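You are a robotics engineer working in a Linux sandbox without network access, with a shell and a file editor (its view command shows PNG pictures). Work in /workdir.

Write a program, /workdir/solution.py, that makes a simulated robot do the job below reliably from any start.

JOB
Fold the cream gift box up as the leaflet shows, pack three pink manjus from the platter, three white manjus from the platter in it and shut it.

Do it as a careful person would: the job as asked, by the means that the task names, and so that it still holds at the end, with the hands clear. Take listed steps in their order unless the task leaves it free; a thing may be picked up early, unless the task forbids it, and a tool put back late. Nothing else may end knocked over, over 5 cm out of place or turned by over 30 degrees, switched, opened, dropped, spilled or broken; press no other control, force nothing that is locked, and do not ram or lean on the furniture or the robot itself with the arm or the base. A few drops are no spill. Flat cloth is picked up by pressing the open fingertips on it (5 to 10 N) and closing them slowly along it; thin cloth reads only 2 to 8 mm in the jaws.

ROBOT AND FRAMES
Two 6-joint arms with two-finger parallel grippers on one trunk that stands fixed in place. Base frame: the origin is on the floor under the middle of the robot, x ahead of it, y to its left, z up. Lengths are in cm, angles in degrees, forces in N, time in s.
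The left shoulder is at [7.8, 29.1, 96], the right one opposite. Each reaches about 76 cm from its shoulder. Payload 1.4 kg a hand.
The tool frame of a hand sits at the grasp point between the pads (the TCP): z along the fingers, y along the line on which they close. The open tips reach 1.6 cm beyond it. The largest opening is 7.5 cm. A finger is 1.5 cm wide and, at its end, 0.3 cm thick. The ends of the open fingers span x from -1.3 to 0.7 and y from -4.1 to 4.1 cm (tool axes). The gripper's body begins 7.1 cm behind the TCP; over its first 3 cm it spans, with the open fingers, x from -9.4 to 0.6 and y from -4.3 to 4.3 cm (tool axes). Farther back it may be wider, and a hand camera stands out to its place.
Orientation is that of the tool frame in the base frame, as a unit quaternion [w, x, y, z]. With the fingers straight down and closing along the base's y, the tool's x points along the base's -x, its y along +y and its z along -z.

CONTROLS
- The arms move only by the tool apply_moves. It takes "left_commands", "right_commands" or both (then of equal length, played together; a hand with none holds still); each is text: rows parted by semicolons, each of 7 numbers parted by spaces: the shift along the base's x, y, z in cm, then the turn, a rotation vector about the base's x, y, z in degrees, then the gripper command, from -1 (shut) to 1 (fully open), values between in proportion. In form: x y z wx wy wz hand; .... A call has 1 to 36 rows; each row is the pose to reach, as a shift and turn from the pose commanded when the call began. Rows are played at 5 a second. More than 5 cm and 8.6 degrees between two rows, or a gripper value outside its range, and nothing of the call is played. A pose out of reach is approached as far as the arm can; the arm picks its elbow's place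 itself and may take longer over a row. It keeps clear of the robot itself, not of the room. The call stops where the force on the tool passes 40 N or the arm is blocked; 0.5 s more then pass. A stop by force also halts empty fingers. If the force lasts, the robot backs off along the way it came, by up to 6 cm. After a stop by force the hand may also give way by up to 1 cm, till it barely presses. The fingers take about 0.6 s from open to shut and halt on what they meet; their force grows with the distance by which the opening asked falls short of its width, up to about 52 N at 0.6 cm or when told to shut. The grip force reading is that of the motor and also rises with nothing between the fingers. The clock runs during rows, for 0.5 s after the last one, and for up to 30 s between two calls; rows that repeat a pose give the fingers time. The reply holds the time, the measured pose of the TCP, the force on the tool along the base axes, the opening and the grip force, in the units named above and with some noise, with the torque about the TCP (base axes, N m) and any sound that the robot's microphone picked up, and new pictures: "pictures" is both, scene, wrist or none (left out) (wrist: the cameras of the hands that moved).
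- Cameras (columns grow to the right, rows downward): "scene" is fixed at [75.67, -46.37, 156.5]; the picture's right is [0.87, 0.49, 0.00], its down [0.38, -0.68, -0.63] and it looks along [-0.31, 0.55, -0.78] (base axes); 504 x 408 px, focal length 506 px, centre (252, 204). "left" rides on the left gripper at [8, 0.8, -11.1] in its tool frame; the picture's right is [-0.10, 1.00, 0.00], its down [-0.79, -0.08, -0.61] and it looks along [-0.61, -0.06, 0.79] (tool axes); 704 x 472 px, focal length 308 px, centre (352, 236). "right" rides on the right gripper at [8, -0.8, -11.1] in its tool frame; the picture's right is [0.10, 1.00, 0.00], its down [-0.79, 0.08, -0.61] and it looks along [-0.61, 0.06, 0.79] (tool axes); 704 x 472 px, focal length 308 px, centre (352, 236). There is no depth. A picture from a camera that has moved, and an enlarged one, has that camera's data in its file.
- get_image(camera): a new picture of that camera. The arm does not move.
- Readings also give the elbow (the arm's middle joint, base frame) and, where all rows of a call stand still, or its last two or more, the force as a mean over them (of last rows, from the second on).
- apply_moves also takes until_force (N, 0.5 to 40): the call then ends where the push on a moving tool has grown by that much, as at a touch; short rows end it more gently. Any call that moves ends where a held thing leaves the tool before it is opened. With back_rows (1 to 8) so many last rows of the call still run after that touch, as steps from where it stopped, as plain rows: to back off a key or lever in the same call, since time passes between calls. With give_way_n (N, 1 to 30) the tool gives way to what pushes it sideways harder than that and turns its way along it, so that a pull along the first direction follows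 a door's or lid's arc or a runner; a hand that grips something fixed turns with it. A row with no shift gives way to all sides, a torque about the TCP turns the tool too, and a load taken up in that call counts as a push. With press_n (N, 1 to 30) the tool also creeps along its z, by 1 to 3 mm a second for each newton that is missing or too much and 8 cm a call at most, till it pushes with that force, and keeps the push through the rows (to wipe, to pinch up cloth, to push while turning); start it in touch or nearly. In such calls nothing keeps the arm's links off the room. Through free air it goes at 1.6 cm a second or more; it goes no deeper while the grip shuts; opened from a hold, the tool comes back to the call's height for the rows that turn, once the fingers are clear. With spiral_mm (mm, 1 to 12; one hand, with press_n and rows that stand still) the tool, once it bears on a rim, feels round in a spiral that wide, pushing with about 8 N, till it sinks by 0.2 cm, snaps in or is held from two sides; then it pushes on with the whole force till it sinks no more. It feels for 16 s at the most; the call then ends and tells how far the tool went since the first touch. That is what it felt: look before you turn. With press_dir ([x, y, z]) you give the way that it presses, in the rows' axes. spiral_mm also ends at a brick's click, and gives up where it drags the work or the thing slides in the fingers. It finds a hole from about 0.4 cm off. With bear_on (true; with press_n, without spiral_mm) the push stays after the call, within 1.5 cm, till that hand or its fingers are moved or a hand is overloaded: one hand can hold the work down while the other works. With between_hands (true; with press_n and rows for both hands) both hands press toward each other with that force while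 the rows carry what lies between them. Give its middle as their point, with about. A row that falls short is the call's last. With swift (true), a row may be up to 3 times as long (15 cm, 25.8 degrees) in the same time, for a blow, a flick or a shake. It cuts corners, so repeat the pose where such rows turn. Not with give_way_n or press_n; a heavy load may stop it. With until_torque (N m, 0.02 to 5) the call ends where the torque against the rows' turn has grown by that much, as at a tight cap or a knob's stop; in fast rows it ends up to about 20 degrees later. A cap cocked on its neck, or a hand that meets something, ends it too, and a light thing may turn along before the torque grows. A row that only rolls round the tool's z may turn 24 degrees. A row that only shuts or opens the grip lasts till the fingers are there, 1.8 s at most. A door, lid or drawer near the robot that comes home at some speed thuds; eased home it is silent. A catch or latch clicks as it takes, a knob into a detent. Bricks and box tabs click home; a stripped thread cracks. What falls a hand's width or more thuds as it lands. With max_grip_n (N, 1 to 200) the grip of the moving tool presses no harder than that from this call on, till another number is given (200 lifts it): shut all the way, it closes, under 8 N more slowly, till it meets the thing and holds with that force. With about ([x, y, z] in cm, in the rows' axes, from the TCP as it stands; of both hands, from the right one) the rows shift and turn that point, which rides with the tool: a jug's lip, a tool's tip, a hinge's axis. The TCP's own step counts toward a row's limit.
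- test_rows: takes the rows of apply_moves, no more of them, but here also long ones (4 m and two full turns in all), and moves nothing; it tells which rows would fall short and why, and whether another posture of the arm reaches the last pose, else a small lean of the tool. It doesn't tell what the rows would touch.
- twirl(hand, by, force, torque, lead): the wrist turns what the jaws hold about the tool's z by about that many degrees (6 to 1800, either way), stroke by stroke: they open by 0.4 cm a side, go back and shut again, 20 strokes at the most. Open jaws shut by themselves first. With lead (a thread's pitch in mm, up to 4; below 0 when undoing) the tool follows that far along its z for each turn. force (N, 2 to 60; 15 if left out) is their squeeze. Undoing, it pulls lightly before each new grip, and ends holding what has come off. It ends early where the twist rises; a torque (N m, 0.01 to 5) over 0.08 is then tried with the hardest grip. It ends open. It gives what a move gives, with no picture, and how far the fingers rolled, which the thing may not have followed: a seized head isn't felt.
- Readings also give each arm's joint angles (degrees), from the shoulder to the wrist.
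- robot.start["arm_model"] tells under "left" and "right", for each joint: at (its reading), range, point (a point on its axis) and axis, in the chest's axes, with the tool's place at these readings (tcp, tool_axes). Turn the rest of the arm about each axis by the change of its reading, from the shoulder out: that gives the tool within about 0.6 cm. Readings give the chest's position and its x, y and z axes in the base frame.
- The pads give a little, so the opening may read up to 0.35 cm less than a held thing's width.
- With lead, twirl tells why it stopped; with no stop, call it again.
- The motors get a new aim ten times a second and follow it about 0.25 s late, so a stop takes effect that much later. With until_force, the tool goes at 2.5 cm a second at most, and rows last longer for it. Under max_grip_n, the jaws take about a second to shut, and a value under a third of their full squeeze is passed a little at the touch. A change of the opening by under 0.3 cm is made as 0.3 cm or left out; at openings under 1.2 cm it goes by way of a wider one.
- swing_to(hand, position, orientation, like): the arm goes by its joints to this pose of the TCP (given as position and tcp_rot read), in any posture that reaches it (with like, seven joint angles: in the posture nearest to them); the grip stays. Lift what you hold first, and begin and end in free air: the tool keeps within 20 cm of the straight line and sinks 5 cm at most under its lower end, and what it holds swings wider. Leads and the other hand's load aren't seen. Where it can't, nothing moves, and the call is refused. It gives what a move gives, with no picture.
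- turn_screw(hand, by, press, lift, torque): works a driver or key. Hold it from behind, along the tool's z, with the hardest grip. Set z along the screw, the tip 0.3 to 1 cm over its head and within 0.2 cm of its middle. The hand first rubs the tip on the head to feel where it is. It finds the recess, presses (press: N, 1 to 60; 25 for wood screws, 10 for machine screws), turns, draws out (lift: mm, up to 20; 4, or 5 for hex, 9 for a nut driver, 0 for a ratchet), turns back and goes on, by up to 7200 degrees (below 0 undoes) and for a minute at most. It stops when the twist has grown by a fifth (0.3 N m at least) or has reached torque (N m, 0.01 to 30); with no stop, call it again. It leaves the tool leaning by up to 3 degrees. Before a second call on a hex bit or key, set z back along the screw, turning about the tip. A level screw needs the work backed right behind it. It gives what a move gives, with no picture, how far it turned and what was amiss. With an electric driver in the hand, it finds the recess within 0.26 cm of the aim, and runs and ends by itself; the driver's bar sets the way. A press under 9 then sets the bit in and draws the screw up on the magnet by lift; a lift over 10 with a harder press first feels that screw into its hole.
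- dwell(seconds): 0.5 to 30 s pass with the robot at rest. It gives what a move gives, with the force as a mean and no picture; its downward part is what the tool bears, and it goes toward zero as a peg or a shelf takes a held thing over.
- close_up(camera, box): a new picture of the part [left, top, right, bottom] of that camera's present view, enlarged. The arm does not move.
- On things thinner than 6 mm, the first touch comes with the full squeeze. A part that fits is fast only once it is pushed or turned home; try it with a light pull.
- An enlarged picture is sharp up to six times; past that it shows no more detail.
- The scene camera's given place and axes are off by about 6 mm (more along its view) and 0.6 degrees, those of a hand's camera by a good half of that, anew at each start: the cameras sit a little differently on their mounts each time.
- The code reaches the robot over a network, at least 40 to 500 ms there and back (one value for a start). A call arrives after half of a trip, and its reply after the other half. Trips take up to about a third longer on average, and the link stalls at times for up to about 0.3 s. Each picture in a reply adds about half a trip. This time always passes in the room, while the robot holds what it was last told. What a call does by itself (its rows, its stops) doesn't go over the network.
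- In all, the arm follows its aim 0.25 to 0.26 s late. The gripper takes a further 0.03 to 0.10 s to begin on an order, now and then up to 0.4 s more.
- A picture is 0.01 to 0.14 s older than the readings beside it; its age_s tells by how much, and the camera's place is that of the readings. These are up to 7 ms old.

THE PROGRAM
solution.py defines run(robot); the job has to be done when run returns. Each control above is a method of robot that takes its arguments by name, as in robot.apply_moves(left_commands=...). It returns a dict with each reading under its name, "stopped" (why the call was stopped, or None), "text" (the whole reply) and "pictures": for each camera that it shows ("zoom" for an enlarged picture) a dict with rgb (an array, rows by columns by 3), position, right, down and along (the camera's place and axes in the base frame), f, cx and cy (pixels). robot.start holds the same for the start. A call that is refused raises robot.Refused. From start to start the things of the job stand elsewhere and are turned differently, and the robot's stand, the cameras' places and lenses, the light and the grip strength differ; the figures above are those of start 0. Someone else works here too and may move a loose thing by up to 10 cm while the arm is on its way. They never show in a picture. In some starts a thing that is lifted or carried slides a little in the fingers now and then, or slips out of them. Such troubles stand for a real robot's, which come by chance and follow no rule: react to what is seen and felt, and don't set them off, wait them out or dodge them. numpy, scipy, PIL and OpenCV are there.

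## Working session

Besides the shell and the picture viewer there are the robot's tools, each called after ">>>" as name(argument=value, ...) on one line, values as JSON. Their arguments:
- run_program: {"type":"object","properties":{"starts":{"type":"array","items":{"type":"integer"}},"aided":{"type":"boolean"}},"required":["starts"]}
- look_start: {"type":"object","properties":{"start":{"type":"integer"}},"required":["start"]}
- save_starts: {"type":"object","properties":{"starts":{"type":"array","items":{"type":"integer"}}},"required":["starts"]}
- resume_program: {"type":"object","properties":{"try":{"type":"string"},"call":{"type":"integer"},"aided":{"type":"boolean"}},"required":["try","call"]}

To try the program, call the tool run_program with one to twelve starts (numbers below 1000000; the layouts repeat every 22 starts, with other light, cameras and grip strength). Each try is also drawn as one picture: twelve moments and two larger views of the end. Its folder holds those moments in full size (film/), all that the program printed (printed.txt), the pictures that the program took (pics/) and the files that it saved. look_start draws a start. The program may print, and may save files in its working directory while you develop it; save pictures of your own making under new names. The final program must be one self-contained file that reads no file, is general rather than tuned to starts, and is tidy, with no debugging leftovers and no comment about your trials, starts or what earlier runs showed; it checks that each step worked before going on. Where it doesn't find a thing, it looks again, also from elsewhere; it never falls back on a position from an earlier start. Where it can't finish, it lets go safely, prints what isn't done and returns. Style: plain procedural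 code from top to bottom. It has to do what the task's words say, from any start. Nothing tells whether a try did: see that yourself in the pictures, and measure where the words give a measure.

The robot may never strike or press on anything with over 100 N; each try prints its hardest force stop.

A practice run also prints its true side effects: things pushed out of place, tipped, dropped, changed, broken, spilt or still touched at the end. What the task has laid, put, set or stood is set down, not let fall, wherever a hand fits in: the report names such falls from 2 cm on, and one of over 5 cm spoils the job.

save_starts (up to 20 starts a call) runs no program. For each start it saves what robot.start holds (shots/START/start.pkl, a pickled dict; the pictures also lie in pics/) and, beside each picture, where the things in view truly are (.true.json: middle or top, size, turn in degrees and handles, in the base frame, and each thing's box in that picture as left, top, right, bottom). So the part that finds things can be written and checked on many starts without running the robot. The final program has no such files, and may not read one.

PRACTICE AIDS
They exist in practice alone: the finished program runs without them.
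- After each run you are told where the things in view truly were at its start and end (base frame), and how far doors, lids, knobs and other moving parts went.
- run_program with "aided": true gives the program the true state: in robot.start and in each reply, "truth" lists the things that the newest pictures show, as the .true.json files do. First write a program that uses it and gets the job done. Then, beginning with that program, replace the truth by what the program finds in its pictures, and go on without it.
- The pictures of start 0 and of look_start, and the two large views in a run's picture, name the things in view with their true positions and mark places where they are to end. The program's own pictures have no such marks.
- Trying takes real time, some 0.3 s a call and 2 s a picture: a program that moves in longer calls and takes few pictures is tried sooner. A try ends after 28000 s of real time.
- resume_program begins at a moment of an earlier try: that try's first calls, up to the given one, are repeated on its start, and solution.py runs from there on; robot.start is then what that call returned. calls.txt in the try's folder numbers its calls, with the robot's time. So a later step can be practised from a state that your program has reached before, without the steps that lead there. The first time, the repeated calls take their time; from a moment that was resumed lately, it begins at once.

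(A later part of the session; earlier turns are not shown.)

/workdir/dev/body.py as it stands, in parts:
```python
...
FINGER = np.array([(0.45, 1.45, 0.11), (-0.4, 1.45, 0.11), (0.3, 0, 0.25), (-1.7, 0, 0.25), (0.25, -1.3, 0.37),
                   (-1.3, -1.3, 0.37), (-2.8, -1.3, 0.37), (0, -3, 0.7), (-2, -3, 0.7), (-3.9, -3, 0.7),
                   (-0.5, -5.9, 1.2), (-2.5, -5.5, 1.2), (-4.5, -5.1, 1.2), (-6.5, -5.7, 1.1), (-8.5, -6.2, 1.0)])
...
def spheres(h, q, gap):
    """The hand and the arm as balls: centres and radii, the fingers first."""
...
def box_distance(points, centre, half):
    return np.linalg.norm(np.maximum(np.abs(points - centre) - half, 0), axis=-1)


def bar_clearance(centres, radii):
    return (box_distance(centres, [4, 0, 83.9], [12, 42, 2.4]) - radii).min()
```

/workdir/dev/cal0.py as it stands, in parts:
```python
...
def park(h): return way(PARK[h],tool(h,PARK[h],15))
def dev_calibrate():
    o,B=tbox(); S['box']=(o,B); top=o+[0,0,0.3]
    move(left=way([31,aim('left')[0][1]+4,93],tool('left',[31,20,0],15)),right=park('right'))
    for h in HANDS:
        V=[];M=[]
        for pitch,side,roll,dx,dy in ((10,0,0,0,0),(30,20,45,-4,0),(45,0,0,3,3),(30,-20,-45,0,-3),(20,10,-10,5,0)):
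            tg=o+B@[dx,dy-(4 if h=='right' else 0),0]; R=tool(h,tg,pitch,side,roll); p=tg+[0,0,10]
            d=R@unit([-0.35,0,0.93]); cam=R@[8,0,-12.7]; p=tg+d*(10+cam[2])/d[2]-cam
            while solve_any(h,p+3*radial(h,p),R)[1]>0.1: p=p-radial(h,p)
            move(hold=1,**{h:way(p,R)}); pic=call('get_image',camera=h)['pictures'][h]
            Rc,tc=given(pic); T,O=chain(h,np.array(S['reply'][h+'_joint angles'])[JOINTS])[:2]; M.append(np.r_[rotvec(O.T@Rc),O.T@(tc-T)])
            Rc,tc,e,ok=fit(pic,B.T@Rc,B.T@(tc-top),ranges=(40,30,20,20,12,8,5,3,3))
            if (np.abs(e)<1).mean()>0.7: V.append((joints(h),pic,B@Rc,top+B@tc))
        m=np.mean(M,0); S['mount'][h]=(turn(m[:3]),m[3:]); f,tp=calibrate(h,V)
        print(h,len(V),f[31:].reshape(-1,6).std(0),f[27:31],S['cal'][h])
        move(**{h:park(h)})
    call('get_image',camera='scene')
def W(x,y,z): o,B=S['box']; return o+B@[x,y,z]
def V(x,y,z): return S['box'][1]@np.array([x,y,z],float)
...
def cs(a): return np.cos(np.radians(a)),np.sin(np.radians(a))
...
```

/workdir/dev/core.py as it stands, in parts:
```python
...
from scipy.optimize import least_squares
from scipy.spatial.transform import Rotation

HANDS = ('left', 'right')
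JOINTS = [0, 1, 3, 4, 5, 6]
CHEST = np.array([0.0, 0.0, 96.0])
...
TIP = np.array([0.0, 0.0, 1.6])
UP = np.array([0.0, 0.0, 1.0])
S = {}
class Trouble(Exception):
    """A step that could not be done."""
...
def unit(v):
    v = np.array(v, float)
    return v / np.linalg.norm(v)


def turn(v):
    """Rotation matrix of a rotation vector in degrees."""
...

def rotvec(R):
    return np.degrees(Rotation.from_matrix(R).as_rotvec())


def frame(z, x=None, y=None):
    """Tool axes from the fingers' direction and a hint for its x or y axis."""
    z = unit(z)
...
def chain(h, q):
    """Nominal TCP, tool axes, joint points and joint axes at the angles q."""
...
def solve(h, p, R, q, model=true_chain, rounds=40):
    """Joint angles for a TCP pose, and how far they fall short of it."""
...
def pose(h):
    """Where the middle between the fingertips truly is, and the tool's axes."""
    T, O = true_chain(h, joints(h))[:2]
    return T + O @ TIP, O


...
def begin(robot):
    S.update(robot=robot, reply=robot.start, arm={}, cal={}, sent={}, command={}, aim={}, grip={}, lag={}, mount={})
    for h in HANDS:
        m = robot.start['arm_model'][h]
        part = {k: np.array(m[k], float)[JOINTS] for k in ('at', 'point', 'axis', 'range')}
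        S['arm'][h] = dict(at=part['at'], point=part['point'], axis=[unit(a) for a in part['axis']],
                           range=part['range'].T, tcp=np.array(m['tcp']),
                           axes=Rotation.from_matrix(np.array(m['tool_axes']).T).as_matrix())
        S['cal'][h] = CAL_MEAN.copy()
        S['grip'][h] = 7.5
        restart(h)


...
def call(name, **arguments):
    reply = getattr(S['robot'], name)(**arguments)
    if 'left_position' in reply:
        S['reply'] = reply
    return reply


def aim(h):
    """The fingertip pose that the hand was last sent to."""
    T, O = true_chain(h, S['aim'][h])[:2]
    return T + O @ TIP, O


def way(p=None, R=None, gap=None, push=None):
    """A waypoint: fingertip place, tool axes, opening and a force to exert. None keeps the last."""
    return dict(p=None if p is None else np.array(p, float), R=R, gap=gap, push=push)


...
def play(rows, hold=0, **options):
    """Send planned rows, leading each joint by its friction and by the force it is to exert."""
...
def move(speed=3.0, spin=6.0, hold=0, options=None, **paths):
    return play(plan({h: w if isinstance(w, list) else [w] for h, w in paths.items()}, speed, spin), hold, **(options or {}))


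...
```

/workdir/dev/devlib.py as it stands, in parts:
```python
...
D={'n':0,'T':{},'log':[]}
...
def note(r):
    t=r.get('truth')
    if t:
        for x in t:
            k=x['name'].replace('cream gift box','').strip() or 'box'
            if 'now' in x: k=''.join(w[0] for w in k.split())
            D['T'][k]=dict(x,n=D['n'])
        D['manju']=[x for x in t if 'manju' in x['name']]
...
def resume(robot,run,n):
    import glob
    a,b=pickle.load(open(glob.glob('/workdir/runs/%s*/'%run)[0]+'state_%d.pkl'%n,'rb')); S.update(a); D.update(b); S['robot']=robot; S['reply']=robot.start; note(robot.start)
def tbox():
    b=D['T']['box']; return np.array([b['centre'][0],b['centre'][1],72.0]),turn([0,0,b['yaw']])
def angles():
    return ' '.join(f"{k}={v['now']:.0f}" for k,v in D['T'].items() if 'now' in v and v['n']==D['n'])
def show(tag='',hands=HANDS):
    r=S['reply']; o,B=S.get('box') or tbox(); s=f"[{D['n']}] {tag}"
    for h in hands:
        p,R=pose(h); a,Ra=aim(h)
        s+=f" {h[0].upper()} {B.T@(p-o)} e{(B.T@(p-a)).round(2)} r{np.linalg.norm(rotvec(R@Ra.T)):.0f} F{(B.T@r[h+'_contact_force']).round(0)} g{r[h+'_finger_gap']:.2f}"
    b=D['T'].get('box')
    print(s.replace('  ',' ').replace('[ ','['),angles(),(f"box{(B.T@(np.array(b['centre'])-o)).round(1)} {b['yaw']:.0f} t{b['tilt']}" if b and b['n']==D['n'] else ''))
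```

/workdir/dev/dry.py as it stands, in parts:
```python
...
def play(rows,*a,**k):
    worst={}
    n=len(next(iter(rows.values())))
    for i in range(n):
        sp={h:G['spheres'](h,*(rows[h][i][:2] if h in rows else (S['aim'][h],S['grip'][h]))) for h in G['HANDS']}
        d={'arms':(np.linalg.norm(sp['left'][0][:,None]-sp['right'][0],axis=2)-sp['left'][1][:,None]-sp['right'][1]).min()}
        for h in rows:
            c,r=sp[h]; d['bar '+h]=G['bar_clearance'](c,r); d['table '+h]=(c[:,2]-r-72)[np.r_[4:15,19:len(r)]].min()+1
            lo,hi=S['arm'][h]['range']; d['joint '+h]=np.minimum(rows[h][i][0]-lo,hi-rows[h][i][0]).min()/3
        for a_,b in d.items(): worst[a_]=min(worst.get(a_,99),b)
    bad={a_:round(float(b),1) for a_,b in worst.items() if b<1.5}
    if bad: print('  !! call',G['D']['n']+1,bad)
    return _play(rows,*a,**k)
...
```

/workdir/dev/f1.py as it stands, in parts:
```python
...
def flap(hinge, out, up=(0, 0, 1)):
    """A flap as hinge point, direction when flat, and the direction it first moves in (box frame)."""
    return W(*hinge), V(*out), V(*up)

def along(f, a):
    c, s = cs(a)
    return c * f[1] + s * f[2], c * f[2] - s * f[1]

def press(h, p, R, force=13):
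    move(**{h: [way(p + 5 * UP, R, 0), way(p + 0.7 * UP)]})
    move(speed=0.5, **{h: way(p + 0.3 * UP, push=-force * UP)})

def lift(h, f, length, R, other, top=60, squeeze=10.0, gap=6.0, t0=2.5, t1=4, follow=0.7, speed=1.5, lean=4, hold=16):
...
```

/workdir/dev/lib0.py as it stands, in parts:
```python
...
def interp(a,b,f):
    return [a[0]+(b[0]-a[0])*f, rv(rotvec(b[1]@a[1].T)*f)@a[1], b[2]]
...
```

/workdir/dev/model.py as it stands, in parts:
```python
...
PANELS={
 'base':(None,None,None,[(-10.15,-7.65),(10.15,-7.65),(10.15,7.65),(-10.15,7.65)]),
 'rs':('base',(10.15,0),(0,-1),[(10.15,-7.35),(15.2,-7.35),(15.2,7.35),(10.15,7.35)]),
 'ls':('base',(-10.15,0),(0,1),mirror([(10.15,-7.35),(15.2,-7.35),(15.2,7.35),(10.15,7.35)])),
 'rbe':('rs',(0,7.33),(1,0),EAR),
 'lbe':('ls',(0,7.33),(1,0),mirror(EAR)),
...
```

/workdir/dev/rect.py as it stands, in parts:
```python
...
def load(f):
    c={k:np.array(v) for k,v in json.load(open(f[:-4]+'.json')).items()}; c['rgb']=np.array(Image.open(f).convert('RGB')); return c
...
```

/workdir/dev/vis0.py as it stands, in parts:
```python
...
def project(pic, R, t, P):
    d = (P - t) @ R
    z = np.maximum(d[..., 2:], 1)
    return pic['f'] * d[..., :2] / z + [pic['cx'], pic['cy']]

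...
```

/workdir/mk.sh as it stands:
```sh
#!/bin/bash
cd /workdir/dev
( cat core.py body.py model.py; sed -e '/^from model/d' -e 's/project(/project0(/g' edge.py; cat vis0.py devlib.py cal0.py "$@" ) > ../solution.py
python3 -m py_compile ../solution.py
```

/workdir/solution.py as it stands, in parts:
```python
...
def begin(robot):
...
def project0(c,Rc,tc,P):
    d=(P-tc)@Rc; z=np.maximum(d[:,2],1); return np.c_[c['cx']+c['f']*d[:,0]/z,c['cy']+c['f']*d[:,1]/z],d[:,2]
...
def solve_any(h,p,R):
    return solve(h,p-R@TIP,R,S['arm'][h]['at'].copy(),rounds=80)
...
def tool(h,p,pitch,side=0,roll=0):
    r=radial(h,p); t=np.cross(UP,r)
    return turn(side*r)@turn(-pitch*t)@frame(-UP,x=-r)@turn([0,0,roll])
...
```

```bash
cd /workdir
cat > /tmp/r.py <<'E'
import sys,os,pickle,json,numpy as np
os.makedirs('/tmp/dry',exist_ok=True); os.chdir('/tmp/dry')
G={}; exec(open('/workdir/solution.py').read(),G); globals().update(G)
class F: start=pickle.load(open('/workdir/shots/0/start.pkl','rb'))
begin(F)
def ok(h,p,R):
    q,e=solve_any(h,np.array(p,float),R); return e<0.05
for z in (72,73.5,77):
  for roll in (0,45,90,115):
    out=[]
    for pitch in (-20,-10,0,10,20,30,40,50,60,70,80):
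        rs=[r for r in np.arange(12,86,1.0) if ok('left',[6+r*0.8,30-r*0.6,z],tool('left',[6+r*0.8,30-r*0.6,z],pitch,0,roll))]
        out.append(f"{pitch}:{min(rs):.0f}-{max(rs):.0f}" if rs else f'{pitch}:-')
    print(z,roll,' '.join(out))
E
time python3 /tmp/r.py
```

```text
72 0 -20:12-39 -10:12-44 0:12-49 10:12-53 20:16-58 30:20-62 40:24-66 50:27-70 60:37-72 70:46-74 80:55-75
72 45 -20:12-40 -10:12-45 0:12-50 10:12-54 20:17-59 30:21-63 40:25-67 50:29-70 60:12-73 70:13-74 80:16-75
72 90 -20:12-43 -10:12-48 0:12-53 10:15-57 20:19-62 30:23-66 40:26-69 50:32-72 60:12-74 70:13-75 80:14-74
72 115 -20:12-45 -10:12-50 0:12-55 10:17-59 20:21-63 30:25-67 40:27-70 50:12-73 60:13-74 70:14-75 80:15-74
73.5 0 -20:12-39 -10:12-44 0:12-48 10:12-53 20:15-57 30:20-62 40:24-66 50:28-70 60:35-73 70:45-75 80:54-76
73.5 45 -20:12-40 -10:12-45 0:12-50 10:12-54 20:16-59 30:21-63 40:25-67 50:28-70 60:37-73 70:13-75 80:16-75
73.5 90 -20:12-43 -10:12-48 0:12-53 10:14-57 20:19-62 30:23-66 40:27-69 50:31-72 60:12-74 70:13-75 80:14-75
73.5 115 -20:12-44 -10:12-50 0:12-55 10:16-59 20:21-63 30:25-67 40:28-71 50:12-73 60:13-75 70:14-75 80:15-74
77 0 -20:12-38 -10:12-43 0:12-48 10:12-53 20:13-57 30:18-62 40:24-66 50:28-70 60:31-73 70:42-75 80:52-76
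77 45 -20:12-39 -10:12-45 0:12-49 10:12-54 20:14-58 30:19-63 40:25-67 50:29-71 60:33-73 70:13-75 80:16-76
77 90 -20:12-42 -10:12-47 0:12-52 10:12-57 20:17-61 30:23-66 40:27-69 50:30-72 60:12-75 70:13-76 80:14-76
77 115 -20:12-43 -10:12-49 0:12-54 10:14-59 20:20-63 30:25-67 40:29-71 50:31-74 60:13-75 70:14-76 80:15-76
real	2m15.276s
user	2m15.155s
sys	0m0.072s
```

```bash
cd /workdir
cat > dev/boxfk.py <<'E'

# ---------------------------------------------------------------- the box
def panel_poses(angle):
    """For each panel, the turn and shift that take its flat place to its folded one (box frame)."""
    poses = {}
    for name, (parent, point, axis, _) in PANELS.items():
        R, t = poses.get(parent, (np.eye(3), np.zeros(3)))
        if parent:
            hinge, Rh = np.array([*point, 0.15]), turn(np.array([*axis, 0.0]) * angle.get(name, 0.0))
            R, t = R @ Rh, t + R @ (hinge - Rh @ hinge)
        poses[name] = R, t
    return poses


def on_panel(name, x, y, **changes):
    """A point in the middle of the card and the panel's axes, in the base frame."""
    R, t = panel_poses({**S['angle'], **changes})[name]
    o, B = S['box']
    return o + B @ (R @ [x, y, 0.15] + t), B @ R


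def panel_clearance(centres, radii, angle, skip=()):
    o, B = S['box']
    worst = (99.0, '')
    for name, (R, t) in panel_poses(angle).items():
        if name not in skip:
            P = ((centres - o) @ B - t) @ R
            outline = np.array(PANELS[name][3])
            lo, hi = np.r_[outline.min(0), 0], np.r_[outline.max(0), 0.3]
            worst = min(worst, ((box_distance(P, (lo + hi) / 2, (hi - lo) / 2) - radii).min(), name))
    return worst


def touching(R, edge, normal, outward, depth):
    """Fingertip place at which the shut fingers, reaching over a panel's edge by depth, touch its face."""
    tips = np.array([(x, y, 0) for x in (0.6, -0.55) for y in (0.22, -0.22)]) @ R.T
    rays = np.array([(x, y, -1) for x in (0, -0.9) for y in (0.175, -0.175)]) @ R.T
    sunk = -depth - (tips @ outward).min()
    length = np.clip(-(tips @ outward + sunk) / np.maximum(rays @ outward, 1e-3), 0, 4)
    corners = np.r_[tips, tips + length[:, None] * rays]
    return edge + sunk * outward - (0.15 + (corners @ normal).max()) * normal
E
sed -i 's/cat core.py body.py model.py;/cat core.py body.py model.py boxfk.py;/' mk.sh
python3 - <<'E'
s=open('/workdir/dev/dry.py').read()
s=s.replace("            lo,hi=S['arm']","            if 'angle' in S:\n                dd,nm=G['panel_clearance'](c[np.r_[7:15,22:len(r)]],r[np.r_[7:15,22:len(r)]],S['angle'],S.get('skip',())); d[nm+' '+h]=dd+1\n            lo,hi=S['arm']")
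open('/workdir/dev/dry.py','w').write(s)
E
cat >> dev/f1.py <<'E'

def relocate():
    S['box']=tbox() if not globals().get('DRY') else S['box']

def sync(*names):
    if globals().get('DRY'): return
    call('get_image',camera='scene'); relocate()
    for k,v in D['T'].items():
        if 'now' in v and v['n']==D['n']: S['angle'][k]=v['now']

def go(h, p, R, gap=None, height=9.0):
    a = aim(h)[0]
    z = max(a[2], p[2], 72 + height)
    move(**{h: [way(push=np.zeros(3)), way([a[0], a[1], z]), way([p[0], p[1], z], R, gap), way(p)]})

def hold(h, p, R, force=16):
    go(h, p + 0.9 * UP, R, 0)
    move(speed=0.5, **{h: way(p + 0.3 * UP, push=-force * UP)})

def scoop(h, f, length, R, other, last=127, force=4.5, hold=16):
    """Get the shut fingers under a raised edge and fold the flap over."""
    start = f[0] + (length + 1.2) * f[1]
    move(speed=1.2, **{h: [way(start + 1.5 * UP, R, 0), way(start + 0.3 * UP)]})
    move(speed=0.5, **{h: [way(start - 0.15 * UP, push=-1.5 * UP), way(f[0] + (length - 0.1) * f[1] - 0.15 * UP, push=-1.5 * UP - 3 * f[1])]}); show('under',[h])
    path = []
    for a in list(range(15, last, 8)) + [last]:
        r, t = along(f, a)
        deep = np.interp(a, [15, 80], [0.8, 1.3])
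        if a <= 85: p = f[0] + length * r + 0.4 * f[1] - deep * f[2]
        else: p = f[0] + (length - deep) * r - 0.45 * t
        path.append(way(p, push=force * np.interp(a, [15, 100], [0.7, 1]) * t - np.interp(a, [15, 60], [4, 0]) * r))
    move(speed=0.9, **{h: path[:6]}); show('55', [h])
    move(speed=0.9, hold=1, **{h: path[6:]}); show('over', [h])
    move(speed=1.0, **{h: [way(w['p'], push=np.zeros(3)) for w in path[:7:-2]] + [way(path[8]['p'] + 0.5 * f[1] + 4 * UP)]}); show('back', [h])

def carry(h, side, y, R, centre, yaw):
    sx = 1 if side == 'rs' else -1
    p = on_panel(side, sx * 13.2, y)[0]
    go(h, p + 3 * UP, R, 4.0)
    move(speed=1.0, **{h: [way(p), way(gap=0)]}, hold=3); show('grip', [h])
    o, B = S['box']; B2 = turn([0, 0, yaw]); o2 = np.array([*centre, 72.0])
    move(speed=1.0, spin=3, hold=1, **{h: way(o2 + B2 @ B.T @ (p - o) + 0.2 * UP, B2 @ B.T @ R)})
    S['box'] = o2, B2; show('moved', [h])
    move(speed=1.0, **{h: [way(gap=3), way(), way(), way(aim(h)[0] + 4 * UP)]}); show('free', [h])

def fold_ear(h, name, R, last=165, R2=None, radius=4.2, depth=1.7, force=1.3):
    sx, sy = (1 if name[0] == 'r' else -1), (1 if name[1] == 'b' else -1)
    path = []
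    for a in [-20] + list(range(0, last, 15)) + [last]:
        Ra = R if R2 is None else turn(np.clip(a / 90, 0, 1) * rotvec(R2 @ R.T)) @ R
        edge, P = on_panel(name, sx * 15.0, sy * (7.33 + radius), **{name: a})
        path.append(way(touching(Ra, edge, P[:, 2], sx * P[:, 0], depth), Ra, push=force * np.clip(a / 60, 0, 1) * P[:, 2]))
    S['skip'] = (name,)
    go(h, path[0]['p'], R, 0)
    move(speed=1.0, **{h: path[1:8]}); show('90', [h])
    move(speed=1.0, hold=1, **{h: path[8:]}); show('over', [h])
    move(speed=1.2, **{h: [way(w['p'], push=np.zeros(3)) for w in path[:7:-2]] + [way(path[8]['p'] + 4 * UP)]}); show('back', [h])
    S['angle'][name] = 85; S['skip'] = ()
E
cat > dev/e7.py <<'E'
def run(robot):
    resume(robot,'010',24); S['angle']={}
    Rl=frame(-UP,x=V(0,-1,0))
    move(left=way(W(-16,2,8),Rl),right=way(W(6,0,10),tool('right',W(4,0,0),35,side=25)))
    press('right',W(5,0,0),tool('right',W(4,0,0),35,side=25),16)
    f=flap((-10.15,0,0.15),(-1,0,0))
    lift('left',f,5.05,Rl,'right',top=30,squeeze=11,follow=0.9,lean=4)
    scoop('left',f,5.05,turn(V(0,-22,0))@Rl,'right'); S['angle']['ls']=67
    go('right',W(14,-14,9),frame(-UP,x=V(0,-1,0))); sync()
    carry('left','ls',3,turn(V(0,-15,0))@frame(-UP,x=V(0,-1,0)),(38.2,12.5),-45); sync(); print(S['box'][0])
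    hold('left',W(-3,-3,0),tool('left',W(0,0,0),25),16)
    f=flap((10.15,-5.5,0.15),(1,0,0)); Rr=frame(-UP,x=V(0,-1,0))
    go('right',W(13,-5.5,4),Rr)
    lift('right',f,5.05,Rr,'left',top=30,squeeze=11,follow=0.6)
    scoop('right',f,5.05,turn(V(0,22,0))@frame(V(0,0.25,-1),x=V(0,-1,0)),'left'); S['angle']['rs']=67
    go('right',W(14,-14,9),frame(-UP,x=V(0,-1,0))); sync(); show()
E
./mk.sh f1.py e7.py; cd dev; python3 dry.py 0
```

```text
[38.2 12.5 72. ]
  !! call 44 {'joint right': 1.1}
dry ok 54
```

>>> resume_program(try="010_start0", call=24, aided=true)

```text
start 0: the program crashed; ended at 100 s after 21 calls; force stops 0; side effects: bun box is still touched; picture: runs/025_start0/film.png
truly, at the start (base frame, cm): cream gift box middle [40.8, 15.8, 72.1], turned -46.0 degrees; pink manju middle [63.1, 0.9, 74.2], turned -45.0 degrees; cream gift box inside top [40.9, 16.0, 72.3], turned -46.0 degrees; pink manju middle [57.6, -4.6, 74.2], turned -45.0 degrees; pink manju middle [52.1, -10.1, 74.2], turned -45.0 degrees; white manju middle [57.8, -15.8, 74.2], turned -45.0 degrees; white manju middle [63.3, -10.2, 74.2], turned -45.0 degrees; white manju middle [68.8, -4.7, 74.2], turned -45.0 degrees; cream gift box left front ear middle [24.6, 17.9, 72.1], turned to -0.0 degrees (shut 90.0, open 0.0); cream gift box front wall middle [33.4, 8.8, 72.1], turned to -0.0 degrees (shut 90.0, open 0.0); cream gift box wall top middle [31.3, 6.8, 72.1], turned to -0.0 degrees (shut 90.0, open 0.0); cream gift box left side middle [32.0, 25.0, 72.1], turned to 0.0 degrees (shut 90.0, open 0.0); cream gift box inner wall middle [29.3, 4.8, 72.1], turned to -0.0 degrees (shut 90.0, open 0.0); cream gift box right front ear middle [42.2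, -0.4, 72.1], turned to -0.0 degrees (shut 90.0, open 0.0); cream gift box left back ear middle [39.3, 32.1, 72.1], turned to 0.0 degrees (shut 90.0, open 0.0); cream gift box back wall middle [48.2, 22.9, 72.1], turned to -0.0 degrees (shut 90.0, open 0.0)
truly, at the end (base frame, cm): cream gift box middle [42.0, 11.8, 72.1], turned -45.0 degrees; pink manju middle [63.1, 0.9, 74.2], turned -45.0 degrees; cream gift box inside top [42.1, 11.9, 72.3], turned -45.0 degrees; pink manju middle [57.6, -4.6, 74.2], turned -45.0 degrees; pink manju middle [52.1, -10.1, 74.2], turned -45.0 degrees; white manju middle [57.8, -15.8, 74.2], turned -45.0 degrees; white manju middle [63.3, -10.2, 74.2], turned -45.0 degrees; white manju middle [68.8, -4.7, 74.2], turned -45.0 degrees; cream gift box front wall middle [34.8, 4.5, 72.2], turned to 0.0 degrees (shut 90.0, open 0.0); cream gift box left side middle [33.0, 20.7, 72.7], turned to 11.7 degrees (shut 90.0, open 0.0); cream gift box wall top middle [32.7, 2.5, 72.2], turned to 0.0 degrees (shut 90.0, open 0.0); cream gift box right front ear middle [43.8, -4.4, 72.2], turned to 0.0 degrees (shut 90.0, open 0.0); cream gift box left front ear middle [25.8, 13.4, 72.7], turned to -0.0 degrees (shut 90.0, open 0.0); cream gift box inner wall middle [30.7, 0.5, 72.2], turned to 0.0 degrees (shut 90.0, open 0.0); cream gift box back wall middle [49.2, 19.0, 72.2], turned to 0.0 degrees (shut 90.0, open 0.0); cream gift box left back ear middle [40.2, 27.9, 72.7], turned to -0.0 degrees (shut 90.0, open 0.0)
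truly, parts that move: cream gift box left front ear turns from 90 (shut) to 0 (open) degrees: -0 at the start, -0 to -0 on the way, -0 at the end; cream gift box front wall turns from 90 (shut) to 0 (open) degrees: -0 at the start, -0 to -0 on the way, 0 at the end; cream gift box wall top turns from 90 (shut) to 0 (open) degrees: -0 at the start, -0 to -0 on the way, 0 at the end; cream gift box left side turns from 90 (shut) to 0 (open) degrees: 0 at the start, 0 to 30.9 on the way, 11.7 at the end; cream gift box inner wall turns from 90 (shut) to 0 (open) degrees: -0 at the start, -0 to -0 on the way, 0 at the end; cream gift box right front ear turns from 90 (shut) to 0 (open) degrees: -0 at the start, -0 to -0 on the way, 0 at the end; cream gift box left back ear turns from 90 (shut) to 0 (open) degrees: 0 at the start, 0 to 0 on the way, -0 at the end; cream gift box back wall turns from 90 (shut) to 0 (open) degrees: -0 at the start, -0 to -0 on the way, 0 at the end
1] off L [-13.7  -0.09  2.97] e[0.01 -0.09 0.11] r1 F[2. 2. -0.] g6.01 lfe=0 fw=0 wt=-0 ls=10 rfe=0 lbe=0 bw=0 rs=0 box[0.  0.  0.1] -46 t0
   # 32 left hand out of reach, approached as far as the arm can: row 3 (row 3: the arm would meet the robot's body; short by 0.6 cm and 2.0 degrees)
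   # 33 left hand out of reach, approached as far as the arm can: row 1 (row 1: the arm would meet the robot's body; short by 1.0 cm and 1.0 degrees)
[33] under L [-16.32 -0.25  1.7 ] e[0. 0. 0.] r0 F[1. -0. 1.] g0.00 lfe=0 fw=0 wt=-0 ls=10 rfe=0 lbe=0 bw=0 rs=0 box[0.  0.  0.1] -46 t0
[34] 55 L [-11.26  1.06  4.35] e[2.19 1.06 1.17] r6 F[-1. 1. -1.] g0.00 lfe=0 fw=0 wt=-0 ls=10 rfe=0 lbe=0 bw=0 rs=0 box[0.  0.  0.1] -46 t0
[35] over L [-6.79 0.67 3.69] e[1.46 0.67 0.27] r3 F[-1. -1. 1.] g0.00 lfe=0 fw=0 wt=-0 ls=10 rfe=0 lbe=0 bw=0 rs=0 box[0.  0.  0.1] -46 t0
[36] back L [-11.83 -0.15  8.05] e[0.18 -0.15 0.24] r0 F[-0. -1. -1.] g0.00 lfe=0 fw=0 wt=-0 ls=10 rfe=0 bw=0 rs=0 rbe=0 box[0.  0.  0.1] -46 t0
[40] grip L [-12.93  2.93  1.12] e[0.22 -0.07 0.42] r2 F[-3. -0. 9.] g1.14 lfe=0 fw=0 wt=-0 ls=20 iw=0 rfe=0 lbe=0 bw=0 box[1.3 0.  0.1] -46 t0
[41] moved L [-11.05  5.17  2.06] e[2.09 2.17 1.15] r6 F[0. 3. 5.] g0.68 lfe=0 fw=0 wt=-0 ls=31 iw=0 rfe=0 lbe=0 bw=0 rs=0 box[3.  2.3 0.1] -45 t0
[42] free L [-13.04  3.01  5.12] e[0.11 0.01 0.21] r1 F[-1. -0. -1.] g2.97 lfe=-0 fw=0 wt=0 ls=12 iw=0 rfe=0 lbe=-0 bw=-0 rs=0 box[3.2 2.2 0.2] -45 t0
[42.  11.8 72. ]
Traceback (most recent call last):
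  File "solution.py", line 587, in run
    go('right',W(13,-5.5,4),Rr)
    ~~^^^^^^^^^^^^^^^^^^^^^^^^^
  File "solution.py", line 530, in go
    move(**{h: [way(push=np.zeros(3)), way([a[0], a[1], z]), way([p[0], p[1], z], R, gap), way(p)]})
    ~~~~^^^^^^^^^^^^^^^^^^^^^^^^^^^^^^^^^^^^^^^^^^^^^^^^^^^^^^^^^^^^^^^^^^^^^^^^^^^^^^^^^^^^^^^^^^^^
  File "solution.py", line 210, in move
    return play(plan({h: w if isinstance(w, list) else [w] for h, w in paths.items()}, speed, spin), hold, **(options or {}))
                ~~~~^^^^^^^^^^^^^^^^^^^^^^^^^^^^^^^^^^^^^^^^^^^^^^^^^^^^^^^^^^^^^^^^^^^^^^^^^^^^^^^
  File "solution.py", line 176, in plan
    raise Trouble('the %s hand cannot reach %s' % (h, np.round(p1, 1)))
<run_path>.Trouble: the right hand cannot reach [47.3 -1.3 81. ]
```

```bash
cd /workdir
cat > dev/room.py <<'E'

# ---------------------------------------------------------------- finding room
def radial(h, p):
    return unit([p[0] - 6, p[1] - SIDE[h] * 30, 0])


def tool(h, p, pitch, side=0, roll=0):
    """Tool axes pitched away from the shoulder, leant sideways and rolled."""
    r = radial(h, p)
    return turn(side * r) @ turn(-pitch * np.cross(UP, r)) @ frame(-UP, x=-r) @ turn([0, 0, roll])


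def posture(h, p, R, spare=5.0):
    """Rough joint angles for a fingertip pose, or None where it is out of reach."""
    wrist = p + R @ [-4.4, 0, -18.3]
    r = radial(h, wrist)
    across = np.cross(UP, r)
    z = R[:, 2]
    link = unit(z - across * (z @ across))
    d = wrist - 7.4 * link - [6, SIDE[h] * 30, 96] - 2 * r
    cosine = (d @ d - 26.4 ** 2 - 25.2 ** 2) / (2 * 26.4 * 25.2)
    if abs(cosine) > 0.985:
        return None
    bend = np.arccos(cosine)
    shoulder = np.arctan2(d @ r, d[2]) - np.arctan2(25.2 * np.sin(bend), 26.4 + 25.2 * cosine)
    pitch = np.arctan2(link @ r, link[2]) % (2 * np.pi)
    axis = np.cross(link, across)
    q = np.degrees([-np.arctan2(r[1], r[0]), shoulder, bend + 0.24, pitch - shoulder - bend - 0.24,
                    np.arccos(-z @ across), np.arctan2(R[:, 1] @ axis, -R[:, 0] @ axis)])
    q -= S['cal'][h][:6]
    lo, hi = S['arm'][h]['range']
    return q if np.all(q > lo + spare) and np.all(q < hi - spare) else None


def clearance(h, q, gap, angle=None, touch=()):
    """How much room the arm has to the robot, the table and the things on it; and its balls."""
    c, r = spheres(h, q, gap)
    n = 2 * len(FINGER)
    body = min(bar_clearance(c, r), (box_distance(c, [6, SIDE[h] * 30, 91], [1.5, 1.5, 5]) - 4 - r)[:-2].min())
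    found = [(body - 1.7, 'robot'), ((c[n:, 2] - r[n:]).min() - TABLE - 0.3, 'table')]
    if 'table' not in touch:
        found.append(((c[:n, 2] - r[:n]).min() - TABLE, 'table'))
    for name, (centre, axes, half) in S['things'].items():
        k = n if name in touch else 0
        found.append(((box_distance((c[k:] - centre) @ axes, 0, half) - r[k:]).min(), name))
    if S.get('box'):
        o, B = S['box']
        local = (c - o) @ B
        for name, (R, t) in panel_poses({**S['angle'], **(angle or {})}).items():
            k = n if name in touch or ('table' in touch and R[2, 2] > 0.99 and abs(t[2]) < 0.3) else 0
            found.append(((box_distance((local[k:] - t) @ R, *SLABS[name]) - r[k:]).min(), name))
    return min(found), c, r


def apart(a, b):
    return (cdist(a[0], b[0]) - a[1][:, None] - b[1]).min() - 1.0


def rate(h, path, touch, samples=6):
    """The least room along a path, and the balls that the arm fills on it."""
    least, balls = (99.0, ''), []
    for i in np.unique(np.linspace(0, len(path) - 1, samples).round().astype(int))[::-1]:
        w = path[i]
        q = posture(h, w['p'], w['R'])
        if q is None:
            return None
        room, c, r = clearance(h, q, w['gap'] or 0, w.get('angle'), touch)
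        least = min(least, room)
        balls.append((c, r))
        if least[0] < -0.5:
            return None
    return least, tuple(np.concatenate(b) for b in zip(*balls))


def ranked(options, enough=2.0, keep=40):
    """Options (cost, hand, path, what may be touched), best first by room less cost."""
    found = []
    for cost, h, path, touch in sorted(options, key=lambda o: o[0]):
        if len(found) >= keep:
            break
        rating = rate(h, path, touch)
        if rating:
            found.append(dict(cost=cost, hand=h, path=path, room=min(rating[0][0], enough), why=rating[0], balls=rating[1]))
    return sorted(found, key=lambda o: o['cost'] - o['room'])


def choose(options, what):
    found = ranked(options)
    if not found:
        raise Trouble('no room to ' + what)
    debug(what, found[0])
    return found[0]


def choose_pair(options, helpers, what, extra=lambda a, b: 0.0):
    """The best working path together with a place for the other hand."""
    best, support = None, {}
    for a in ranked(options)[:15]:
        h = OTHER[a['hand']]
        if h not in support:
            support[h] = ranked(helpers(h), keep=400)
        for b in support[h]:
            cost = a['cost'] + b['cost'] + extra(a, b)
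            if best is None or min(a['room'], b['room']) - cost > best[0]:
                room = min(a['room'], b['room'], apart(a['balls'], b['balls']))
                if room > -0.3 and (best is None or room - cost > best[0]):
                    best = room - cost, a, b
    if best is None:
        raise Trouble('no room to ' + what)
    debug(what, *best[1:])
    return best[1:]


def joint_rows(h, stops, gap):
    """Rows that lead through the given joint angles."""
    rows = []
    for a, b in zip(stops, stops[1:]):
        marks = [chain(h, a + f * (b - a)) for f in np.linspace(0, 1, 5)]
        steps = max(max(np.linalg.norm(u[0] - v[0]) / 3.0, np.linalg.norm(rotvec(u[1] @ v[1].T)) / 6.0)
                    for u, v in zip(marks, marks[1:]))
        n = max(1, int(np.ceil(4 * steps)))
        rows += [(a + f * (b - a), gap, np.zeros(3)) for f in np.arange(1, n + 1) / n]
    return rows


def exact(h, p, R):
    q = posture(h, p, R, spare=2.0)
    if q is not None:
        q, short = solve(h, p - R @ TIP, R, q)
        if short < 0.1:
            return q
    return None


def travel(h, p, R, gap=None):
    """Bring a hand through free air to a fingertip pose."""
    gap = S['grip'][h] if gap is None else gap
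    start, goal = S['aim'][h], exact(h, p, R)
    if goal is None:
        raise Trouble('the %s hand cannot reach %s' % (h, np.round(p, 1)))
    other = spheres(OTHER[h], S['aim'][OTHER[h]], S['grip'][OTHER[h]])

    def room(q):
        least, c, r = clearance(h, q, gap)
        return min(least, (apart((c, r), other), 'arm'))

    def raised(point, axes, height):
        for back in (0.0, 0.5, 1.0):
            rise = max(0.0, TABLE + height - point[2])
            q = exact(h, point + rise * UP - back * rise * radial(h, point), axes)
            if q is not None:
                return [q]
        return []

    home = exact(h, *parked(h))
    best = None
    for via in ([], [home]):
        for height in (0, 8, 12, 17, 23):
            rows = joint_rows(h, [start] + raised(*aim(h), height) + via + raised(p, R, height) + [goal], gap)
            ends = room(start)[0], room(goal)[0]
            score = min((room(q)[0] - min(2.0, ends[0] + 0.4 * i, ends[1] + 0.4 * (len(rows) - 1 - i)))
                        for i, (q, _, _) in enumerate(rows))
            if best is None or score > best[0]:
                best = score, rows
            if score > -0.2:
                break
        if best[0] > -0.2:
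            break
    if best[0] < -0.2: print('   travel score', h, round(best[0], 1), min(room(q) for q, _, _ in best[1]))
    stop = play({h: best[1]})
    if stop:
        raise Trouble('the %s hand was stopped on its way: %s' % (h, stop))


def parked(h):
    p = np.array([28.0, 48.0 if h == 'left' else -32.0, 88.0])
    return p, tool(h, p, 15)


def park(*hands):
    for h in hands:
        travel(h, *parked(h))
E
python3 - <<'E'
import re
s=open('/workdir/dev/core.py').read()
s=s.replace("from scipy.spatial.transform","from scipy.spatial.distance import cdist\nfrom scipy.spatial.transform")
s=s.replace("JOINTS = [","OTHER = {'left': 'right', 'right': 'left'}\nSIDE = {'left': 1, 'right': -1}\nTABLE = 72.0\nJOINTS = [")
s=s.replace("def way(p=None, R=None, gap=None, push=None):","def way(p=None, R=None, gap=None, push=None, **angle):").replace("gap=gap, push=push)","gap=gap, push=push, angle=angle)")
s=s.replace("lag={}, mount={})","lag={}, mount={}, things={}, angle={})")
s=s.replace('''def rotvec(R):
    return np.degrees(Rotation.from_matrix(R).as_rotvec())''','''def rotvec(R):
    v = np.array([R[2, 1] - R[1, 2], R[0, 2] - R[2, 0], R[1, 0] - R[0, 1]]) / 2
    sine, cosine = np.sqrt(v @ v), (R[0, 0] + R[1, 1] + R[2, 2] - 1) / 2
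    if cosine < -0.9:
        return np.degrees(Rotation.from_matrix(R).as_rotvec())
    return np.degrees(v * np.arctan2(sine, cosine) / max(sine, 1e-15))''')
open('/workdir/dev/core.py','w').write(s)
s=open('/workdir/dev/boxfk.py').read()
a=s.index('def panel_clearance'); b=s.index('def touching')
s=s[:a]+s[b:]
s=s.replace("def panel_poses","SLABS = {name: (np.r_[(np.min(v[3], 0) + np.max(v[3], 0)) / 2, 0.15], np.r_[np.ptp(v[3], axis=0) / 2, 0.15])\n         for name, v in PANELS.items()}\n\n\ndef panel_poses")
open('/workdir/dev/boxfk.py','w').write(s)
s=open('/workdir/dev/cal0.py').read()
s=re.sub(r"def radial.*?def dev_calibrate","def dev_calibrate",s,flags=re.S).replace("park('right')","way(*parked('right'))").replace("park(h)","way(*parked(h))")
open('/workdir/dev/cal0.py','w').write(s)
s=open('/workdir/dev/devlib.py').read()
s=s.replace("S['reply']=robot.start; note(robot.start)","S['reply']=robot.start; note(robot.start); S.setdefault('angle',{}); S.setdefault('things',{})")
s+='''def debug(what,*os):
    B=S['box'][1]; o=S['box'][0]
    print(' >',what,*[f"{a['hand'][0]} c{a['cost']:.1f} {a['why'][1]}{a['why'][0]:.1f} p{(B.T@(a['path'][0]['p']-o)).round(0)} z{(B.T@a['path'][0]['R'][:,2]).round(1)} x{(B.T@a['path'][0]['R'][:,0]).round(1)}".replace('  ',' ') for a in os],f"apart {apart(os[0]['balls'],os[1]['balls']):.1f}" if len(os)>1 else '') if VERBOSE else 0
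VERBOSE=True
'''
open('/workdir/dev/devlib.py','w').write(s)
E
cat > mk.sh <<'E'
#!/bin/bash
cd /workdir/dev
( cat core.py body.py model.py boxfk.py room.py; sed -e '/^from model/d' -e 's/project(/project0(/g' edge.py; cat vis0.py devlib.py cal0.py "$@" ) > ../solution.py
python3 -m py_compile ../solution.py
E
echo 'def run(r): pass' > dev/e0.py; ./mk.sh e0.py
cat > /tmp/r.py <<'E'
import sys,os,pickle,json,numpy as np,time
os.makedirs('/tmp/dry',exist_ok=True); os.chdir('/tmp/dry')
G={}; exec(open('/workdir/solution.py').read(),G); globals().update(G)
class F: start=pickle.load(open('/workdir/shots/0/start.pkl','rb'))
begin(F); rs=np.random.RandomState(0)
for h in HANDS:
    S['cal'][h][:]=0
    for k in range(6):
        q=np.array([rs.uniform(-60,60),rs.uniform(20,90),rs.uniform(40,130),rs.uniform(-30,80),rs.uniform(50,130),rs.uniform(-100,100)])
        T,O=chain(h,q)[:2]; r=posture(h,T+O@TIP,O); print(q, None if r is None else r-q)
E
python3 /tmp/r.py
```

```text
[ 5.86 70.06 94.25 29.94 83.89 29.18] [ -0.01  -0.04  -0.05   0.1    0.   -58.35]
[ -7.49  82.42 126.73  12.18 113.34   5.78] [  0.1   -0.06  -0.03   0.13  -0.06 -11.64]
[  8.17  84.79  46.39 -20.42  51.62  66.52] [  -0.04   -0.07    0.15   -0.06   -0.04 -133.03]
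[ 33.38  80.9  128.08  57.91  86.92  56.11] [  -0.01    0.     -0.14    0.15    0.01 -112.21]
[-45.81  64.79  52.9   73.91  91.75 -17.07] [ 0.    0.08 -0.28  0.21 -0.   34.13]
[-28.25  74.2   81.05  32.53  51.5   23.53] [ -0.06  -0.01  -0.07   0.14   0.01 -46.98]
[ 13.45  63.19 124.94  45.    78.76 -12.59] [-26.88  -0.02  -0.13   0.15  22.46  -0.02]
[ 23.72  24.22 100.01  43.77  66.83 -74.21] [-47.4   -0.02  -0.12   0.14  46.35  -0.04]
[-22.15  45.46  91.32  18.25 129.07 -79.59] [ 44.23  -0.03  -0.04   0.12 -78.16   0.07]
[-34.93  31.29  98.78  -2.14  87.3  -51.11] [69.86 -0.09  0.06  0.03  5.39 -0.  ]
[-40.92  27.73  99.07 -14.8   65.73 -26.25] [81.88 -0.08  0.08  0.   48.58 -0.02]
[ 38.52  26.8  115.42 -19.43 128.12  -6.27] [-77.11  -0.06   0.04   0.04 -76.28   0.04]
```

```bash
cd /workdir; python3 - <<'E'
s=open('/workdir/dev/room.py').read()
s=s.replace("[-np.arctan2(r[1], r[0]), shoulder","[-SIDE[h] * np.arctan2(r[1], r[0]), shoulder").replace("np.arccos(-z @ across), np.arctan2(R[:, 1] @ axis, -R[:, 0] @ axis)","np.arccos(-SIDE[h] * z @ across), -SIDE[h] * np.arctan2(R[:, 1] @ axis, -R[:, 0] @ axis)")
open('/workdir/dev/room.py','w').write(s)
E
./mk.sh e0.py; python3 /tmp/r.py | cut -d']' -f2
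cat > dev/f2.py <<'E'

# ---------------------------------------------------------------- folding
def sync():
    if globals().get('DRY'): return
    call('get_image',camera='scene'); S['box']=tbox()
    for k,v in D['T'].items():
        if 'now' in v and v['n']==D['n']: S['angle'][k]=v['now']
    print('   sync',S['box'][0][:2],D['T']['box']['yaw'],{k:round(v) for k,v in S['angle'].items() if abs(v)>0.5})

def dev_things():
    m=np.array([x['centre'] for x in D['manju']]); c=m.mean(0); T=turn([0,0,-45])
    S['things']={'platter':(np.array([c[0],c[1],73.8]),T,np.array([7,11,1.8])),
                 'leaflet':(np.array([c[0],c[1],86.0])+T@[-24.5,46,0],T,np.array([21,11,14.0]))}

def leaning(z, camera):
    """Tool axes from directions in the box frame."""
    return frame(V(*z), x=V(*camera))


def holds(spots, force=16.0):
    def helpers(h):
        options = []
        for x, y, extra in spots:
            p = W(x, y, 0.3)
            for pitch in (0, 15, 25, 35, 45):
                for side in (-30, -15, 0, 15, 30):
                    for roll in (-90, -45, 0, 45, 90):
                        cost = extra + pitch / 60 + abs(side) / 40 + abs(roll) / 300
                        options.append((cost, h, [way(p, tool(h, p, pitch, side, roll), 0.0, -force * UP)], ('table',)))
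        return options
    return helpers


def press(b):
    h, w = b['hand'], b['path'][0]
    travel(h, w['p'] - 2.5 * w['R'][:, 2], w['R'], 0.0)
    move(speed=0.7, **{h: [way(w['p'] + 0.4 * UP), way(w['p'], push=w['push'])]})


def release(h):
    p, R = aim(h)
    move(speed=1.0, **{h: [way(push=np.zeros(3)), way(p - 2.5 * R[:, 2])]})


def work(a, b, path, speed=1.0, hold=0):
    """Play a path while the other hand presses and takes up most of the sideways force."""
    load = b['path'][0]['push']
    counter = [way(push=None if w['push'] is None else load - 0.7 * w['push'] * [1, 1, 0]) for w in path]
    return move(speed=speed, hold=hold, **{a['hand']: path, b['hand']: counter})


def edge_path(name, sx, y, R, stage, squeeze):
    """Waypoints that raise a side: first by the pad's grip on its edge, then from below it and over."""
    gap, out, axis = 6.5, V(sx, 0, 0), V(0, -sx, 0)
    hinge, pad = W(sx * 10.15, y, 0.15), np.array([0, np.sign(R[:, 1] @ out) * gap / 2, 0])
    lean = (4, 12)[stage]

    def at(point, tilt, push, a):
        Ra = turn(tilt * axis) @ R
        return way(point - Ra @ pad, Ra, gap, push, **{name: a})

    edge = hinge + 5.05 * out - 0.15 * UP
    path = [at(edge + 1.2 * out + 2.5 * UP, -lean, np.zeros(3), 0), at(edge + 1.1 * out + 0.5 * UP, -lean, np.zeros(3), 0),
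            at(edge + 0.9 * out, -lean, -2.5 * UP, 0), at(edge, -lean, -2.5 * UP - squeeze * out, 0)]
    for a in ((5, 10, 15, 20, 25, 30), (15, 23, 31, 39, 47, 55, 63, 71, 79, 87, 95, 103, 111, 119, 127))[stage]:
        c, s = cs(a)
        r, t = c * out + s * UP, c * UP - s * out
        if stage == 0:
            path.append(at(hinge + 5.05 * r - 0.15 * t, 0.8 * min(a, 20) - lean, np.interp(a, [0, 20], [2.5, 4]) * t - squeeze * r, a))
        else:
            deep = np.interp(a, [15, 80], [0.8, 1.3])
            point = hinge + 5.05 * r + 0.15 * out - deep * UP if a < 90 else hinge + (5.05 - deep) * r - 0.15 * t
            push = np.interp(a, [15, 100], [3, 4.5]) * t - np.interp(a, [15, 60], [squeeze, 0]) * r
            path.append(at(point, np.interp(a, [40, 90], [-lean, -4]), push, a))
    return path


def fold_side(name, hands):
    sx = 1 if name == 'rs' else -1
    options = []
    for h in hands:
        for y in (-6, -4, -2, 0, 2, 4, 6):
            for camera in (-1, 1):
                for tilt in (0, -0.1, 0.1):
                    R = leaning((0, tilt, -1), (0, camera, 0))
                    path = edge_path(name, sx, y, R, 0, 11.0) + edge_path(name, sx, y, R, 1, 5.0)
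                    options.append((abs(y) / 12 + abs(tilt) * 20, h, path, ('table', name, name[0] + 'fe', name[0] + 'be')))
    spots = [(-sx * x, y, (8 - x) / 20 * 0) for x in (3, 6) for y in (-5, -2.5, 0, 2.5, 5)]
    a, b = choose_pair(options, holds(spots), 'fold the ' + name,
                       lambda a, b: abs((a['path'][3]['p'] - b['path'][0]['p']) @ V(0, 1, 0)) / 4)
    h, first, second = a['hand'], a['path'][:10], a['path'][10:]
    press(b)
    travel(h, first[0]['p'], first[0]['R'], first[0]['gap'])
    work(a, b, first[1:4], 0.6); show('in', [h])
    work(a, b, first[4:], 1.5); show('lift', [h])
    work(a, b, [way(first[-1]['p'] + V(sx, 0, 0), push=np.zeros(3)), second[0]]); show('off', [h])
    work(a, b, second[1:4], 0.6); show('under', [h])
    work(a, b, second[4:10], 1.0); show('55', [h])
    work(a, b, second[10:], 1.0, 1); show('over', [h])
    work(a, b, [dict(w, push=np.zeros(3)) for w in second[-2:9:-2]] + [way(second[10]['p'] + V(0.5 * sx, 0, 3))]); show('back', [h])
    S['angle'][name] = 67
    release(b['hand'])
    park(h, b['hand'])


def carry(centre, yaw):
    o, B = S['box']
    o2, B2 = np.array([*centre, TABLE]), turn([0, 0, yaw])
    options = []
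    for h in HANDS:
        for name, sx in (('ls', -1), ('rs', 1)):
            if S['angle'].get(name, 0) > 45:
                for y in (-4, 0, 3, 5.5):
                    for camera in (-1, 1):
                        for lean in (0.0, 0.15, 0.3):
                            R = leaning((-sx * lean, 0, -1), (0, camera, 0))
                            p = on_panel(name, sx * 13.2, y)[0]
                            options.append((abs(y - 3) / 10 + (0.3 - lean) * 2, h, [way(p - 4 * R[:, 2], R, 4.0), way(p, R, 4.0)], (name,)))
    for a in ranked(options):
        h, (above, grip) = a['hand'], a['path']
        goal = way(o2 + B2 @ B.T @ (grip['p'] - o) + 0.2 * UP, B2 @ B.T @ grip['R'], 4.0)
        S['box'] = o2, B2
        fits = rate(h, [goal, dict(goal, p=goal['p'] - 4 * goal['R'][:, 2])], ('ls', 'rs'))
        S['box'] = o, B
        if fits and fits[0][0] > 0.3:
            break
    else:
        raise Trouble('no room to move the box')
    debug('carry', a)
    travel(h, above['p'], above['R'], 4.0)
    move(speed=1.0, hold=3, **{h: [grip, way(gap=0.0)]}); show('grip', [h])
    move(speed=1.0, spin=3, hold=1, **{h: dict(goal, gap=0.0)})
    S['box'] = o2, B2; show('moved', [h])
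    move(speed=1.0, **{h: [way(gap=3.0), way(), way(), way(goal['p'] - 4 * goal['R'][:, 2])]})
    park(h)


def fold_ear(name, last=165, radius=4.2, depth=1.7, force=1.3):
    sx, sy = (1 if name[0] == 'r' else -1), (1 if name[1] == 'b' else -1)
    options, angles = [], [-20] + list(range(0, last, 15)) + [last]
    places = [on_panel(name, sx * 15.0, sy * (7.33 + radius), **{name: a}) for a in angles]
    for h in HANDS:
        for pitch in (-10, 0, 10, 20, 30):
            for side in (-20, 0, 20):
                for roll in (-90, -45, 0, 45, 90):
                    R = tool(h, places[6][0], pitch, side, roll)
                    path = [way(touching(R, edge, P[:, 2], sx * P[:, 0], depth), R, 0.0, force * np.clip(a / 60, 0, 1) * P[:, 2], **{name: a})
                            for a, (edge, P) in zip(angles, places)]
                    slant = np.degrees(np.arccos(-R[:, 2] @ places[0][1][:, 0] * sx))
                    options.append((slant / 25 + abs(R[:, 0] @ V(0, -sy, 0) - 1) / 2, h, path, (name, name[0] + 's')))
    a, b = choose_pair(options, holds([(-sx * x, y, 0) for x in (2, 6) for y in (-4.5, 0, 4.5)], 10), 'fold the ' + name)
    h, path = a['hand'], a['path']
    press(b)
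    travel(h, path[0]['p'] + 3 * UP, path[0]['R'], 0.0)
    work(a, b, path[:8]); show('90', [h])
    work(a, b, path[8:], hold=1); show('over', [h])
    work(a, b, [dict(w, push=np.zeros(3)) for w in path[:6:-2]] + [way(path[6]['p']), way(path[6]['p'] + 3 * UP)]); show('back', [h])
    S['angle'][name] = 85
    release(b['hand'])
    park(h, b['hand'])
E
cat > dev/e7.py <<'E'
def run(robot):
    resume(robot,'010',24); dev_things()
    fold_side('ls',['left']); sync()
    carry((38.2,12.5),-45); sync()
    fold_side('rs',HANDS); sync()
E
python3 - <<'E'
s=open('/workdir/dev/dry.py').read()
a=s.index('_play=G'); b=s.index("if '-v'")
s=s[:a]+s[b:]
open('/workdir/dev/dry.py','w').write(s)
E
./mk.sh f2.py e7.py; cd dev; time python3 dry.py 0
```

```text
 [-0.01 -0.04 -0.05  0.1   0.   -0.01
 [ 0.1  -0.06 -0.03  0.13 -0.06  0.08
 [-0.04 -0.07  0.15 -0.06 -0.04 -0.02
 [-0.01  0.   -0.14  0.15  0.01 -0.  
 [ 0.    0.08 -0.28  0.21 -0.    0.  
 [-0.06 -0.01 -0.07  0.14  0.01 -0.08
 [-0.02 -0.02 -0.13  0.15  0.02 -0.02
 [-0.03 -0.02 -0.12  0.14 -0.01 -0.04
 [ 0.07 -0.03 -0.04  0.12  0.02  0.07
 [ 0.01 -0.09  0.06  0.03 -0.   -0.  
 [-0.03 -0.08  0.08  0.   -0.04 -0.02
 [ 0.07 -0.06  0.04  0.04  0.05  0.04
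 > fold the ls l c0.0 robot5.4 p[-13.  0.  3.] z[ 0.1 -0. -1. ] x[-0. -1. 0.] r c0.6 base6.3 p[6. 0. 0.] z[-0.  0.4 -0.9] x[-0.7 -0.7 -0.3] apart 2.7
 > carry l c0.3 table2.3 p[-12.  0.  7.] z[ 0.3 -0. -1. ] x[-0. -1. 0.] 
 > fold the rs r c0.5 platter3.5 p[13. -6. 3.] z[-0.1 0. -1. ] x[-0. -1. -0.] l c0.6 ls2.4 p[-6. -5. 0.] z[ 0.3 0. -1. ] x[ 0.2 -1. -0. ] apart 2.2
dry ok 55
real	0m2.347s
user	0m2.482s
sys	0m0.048s
```

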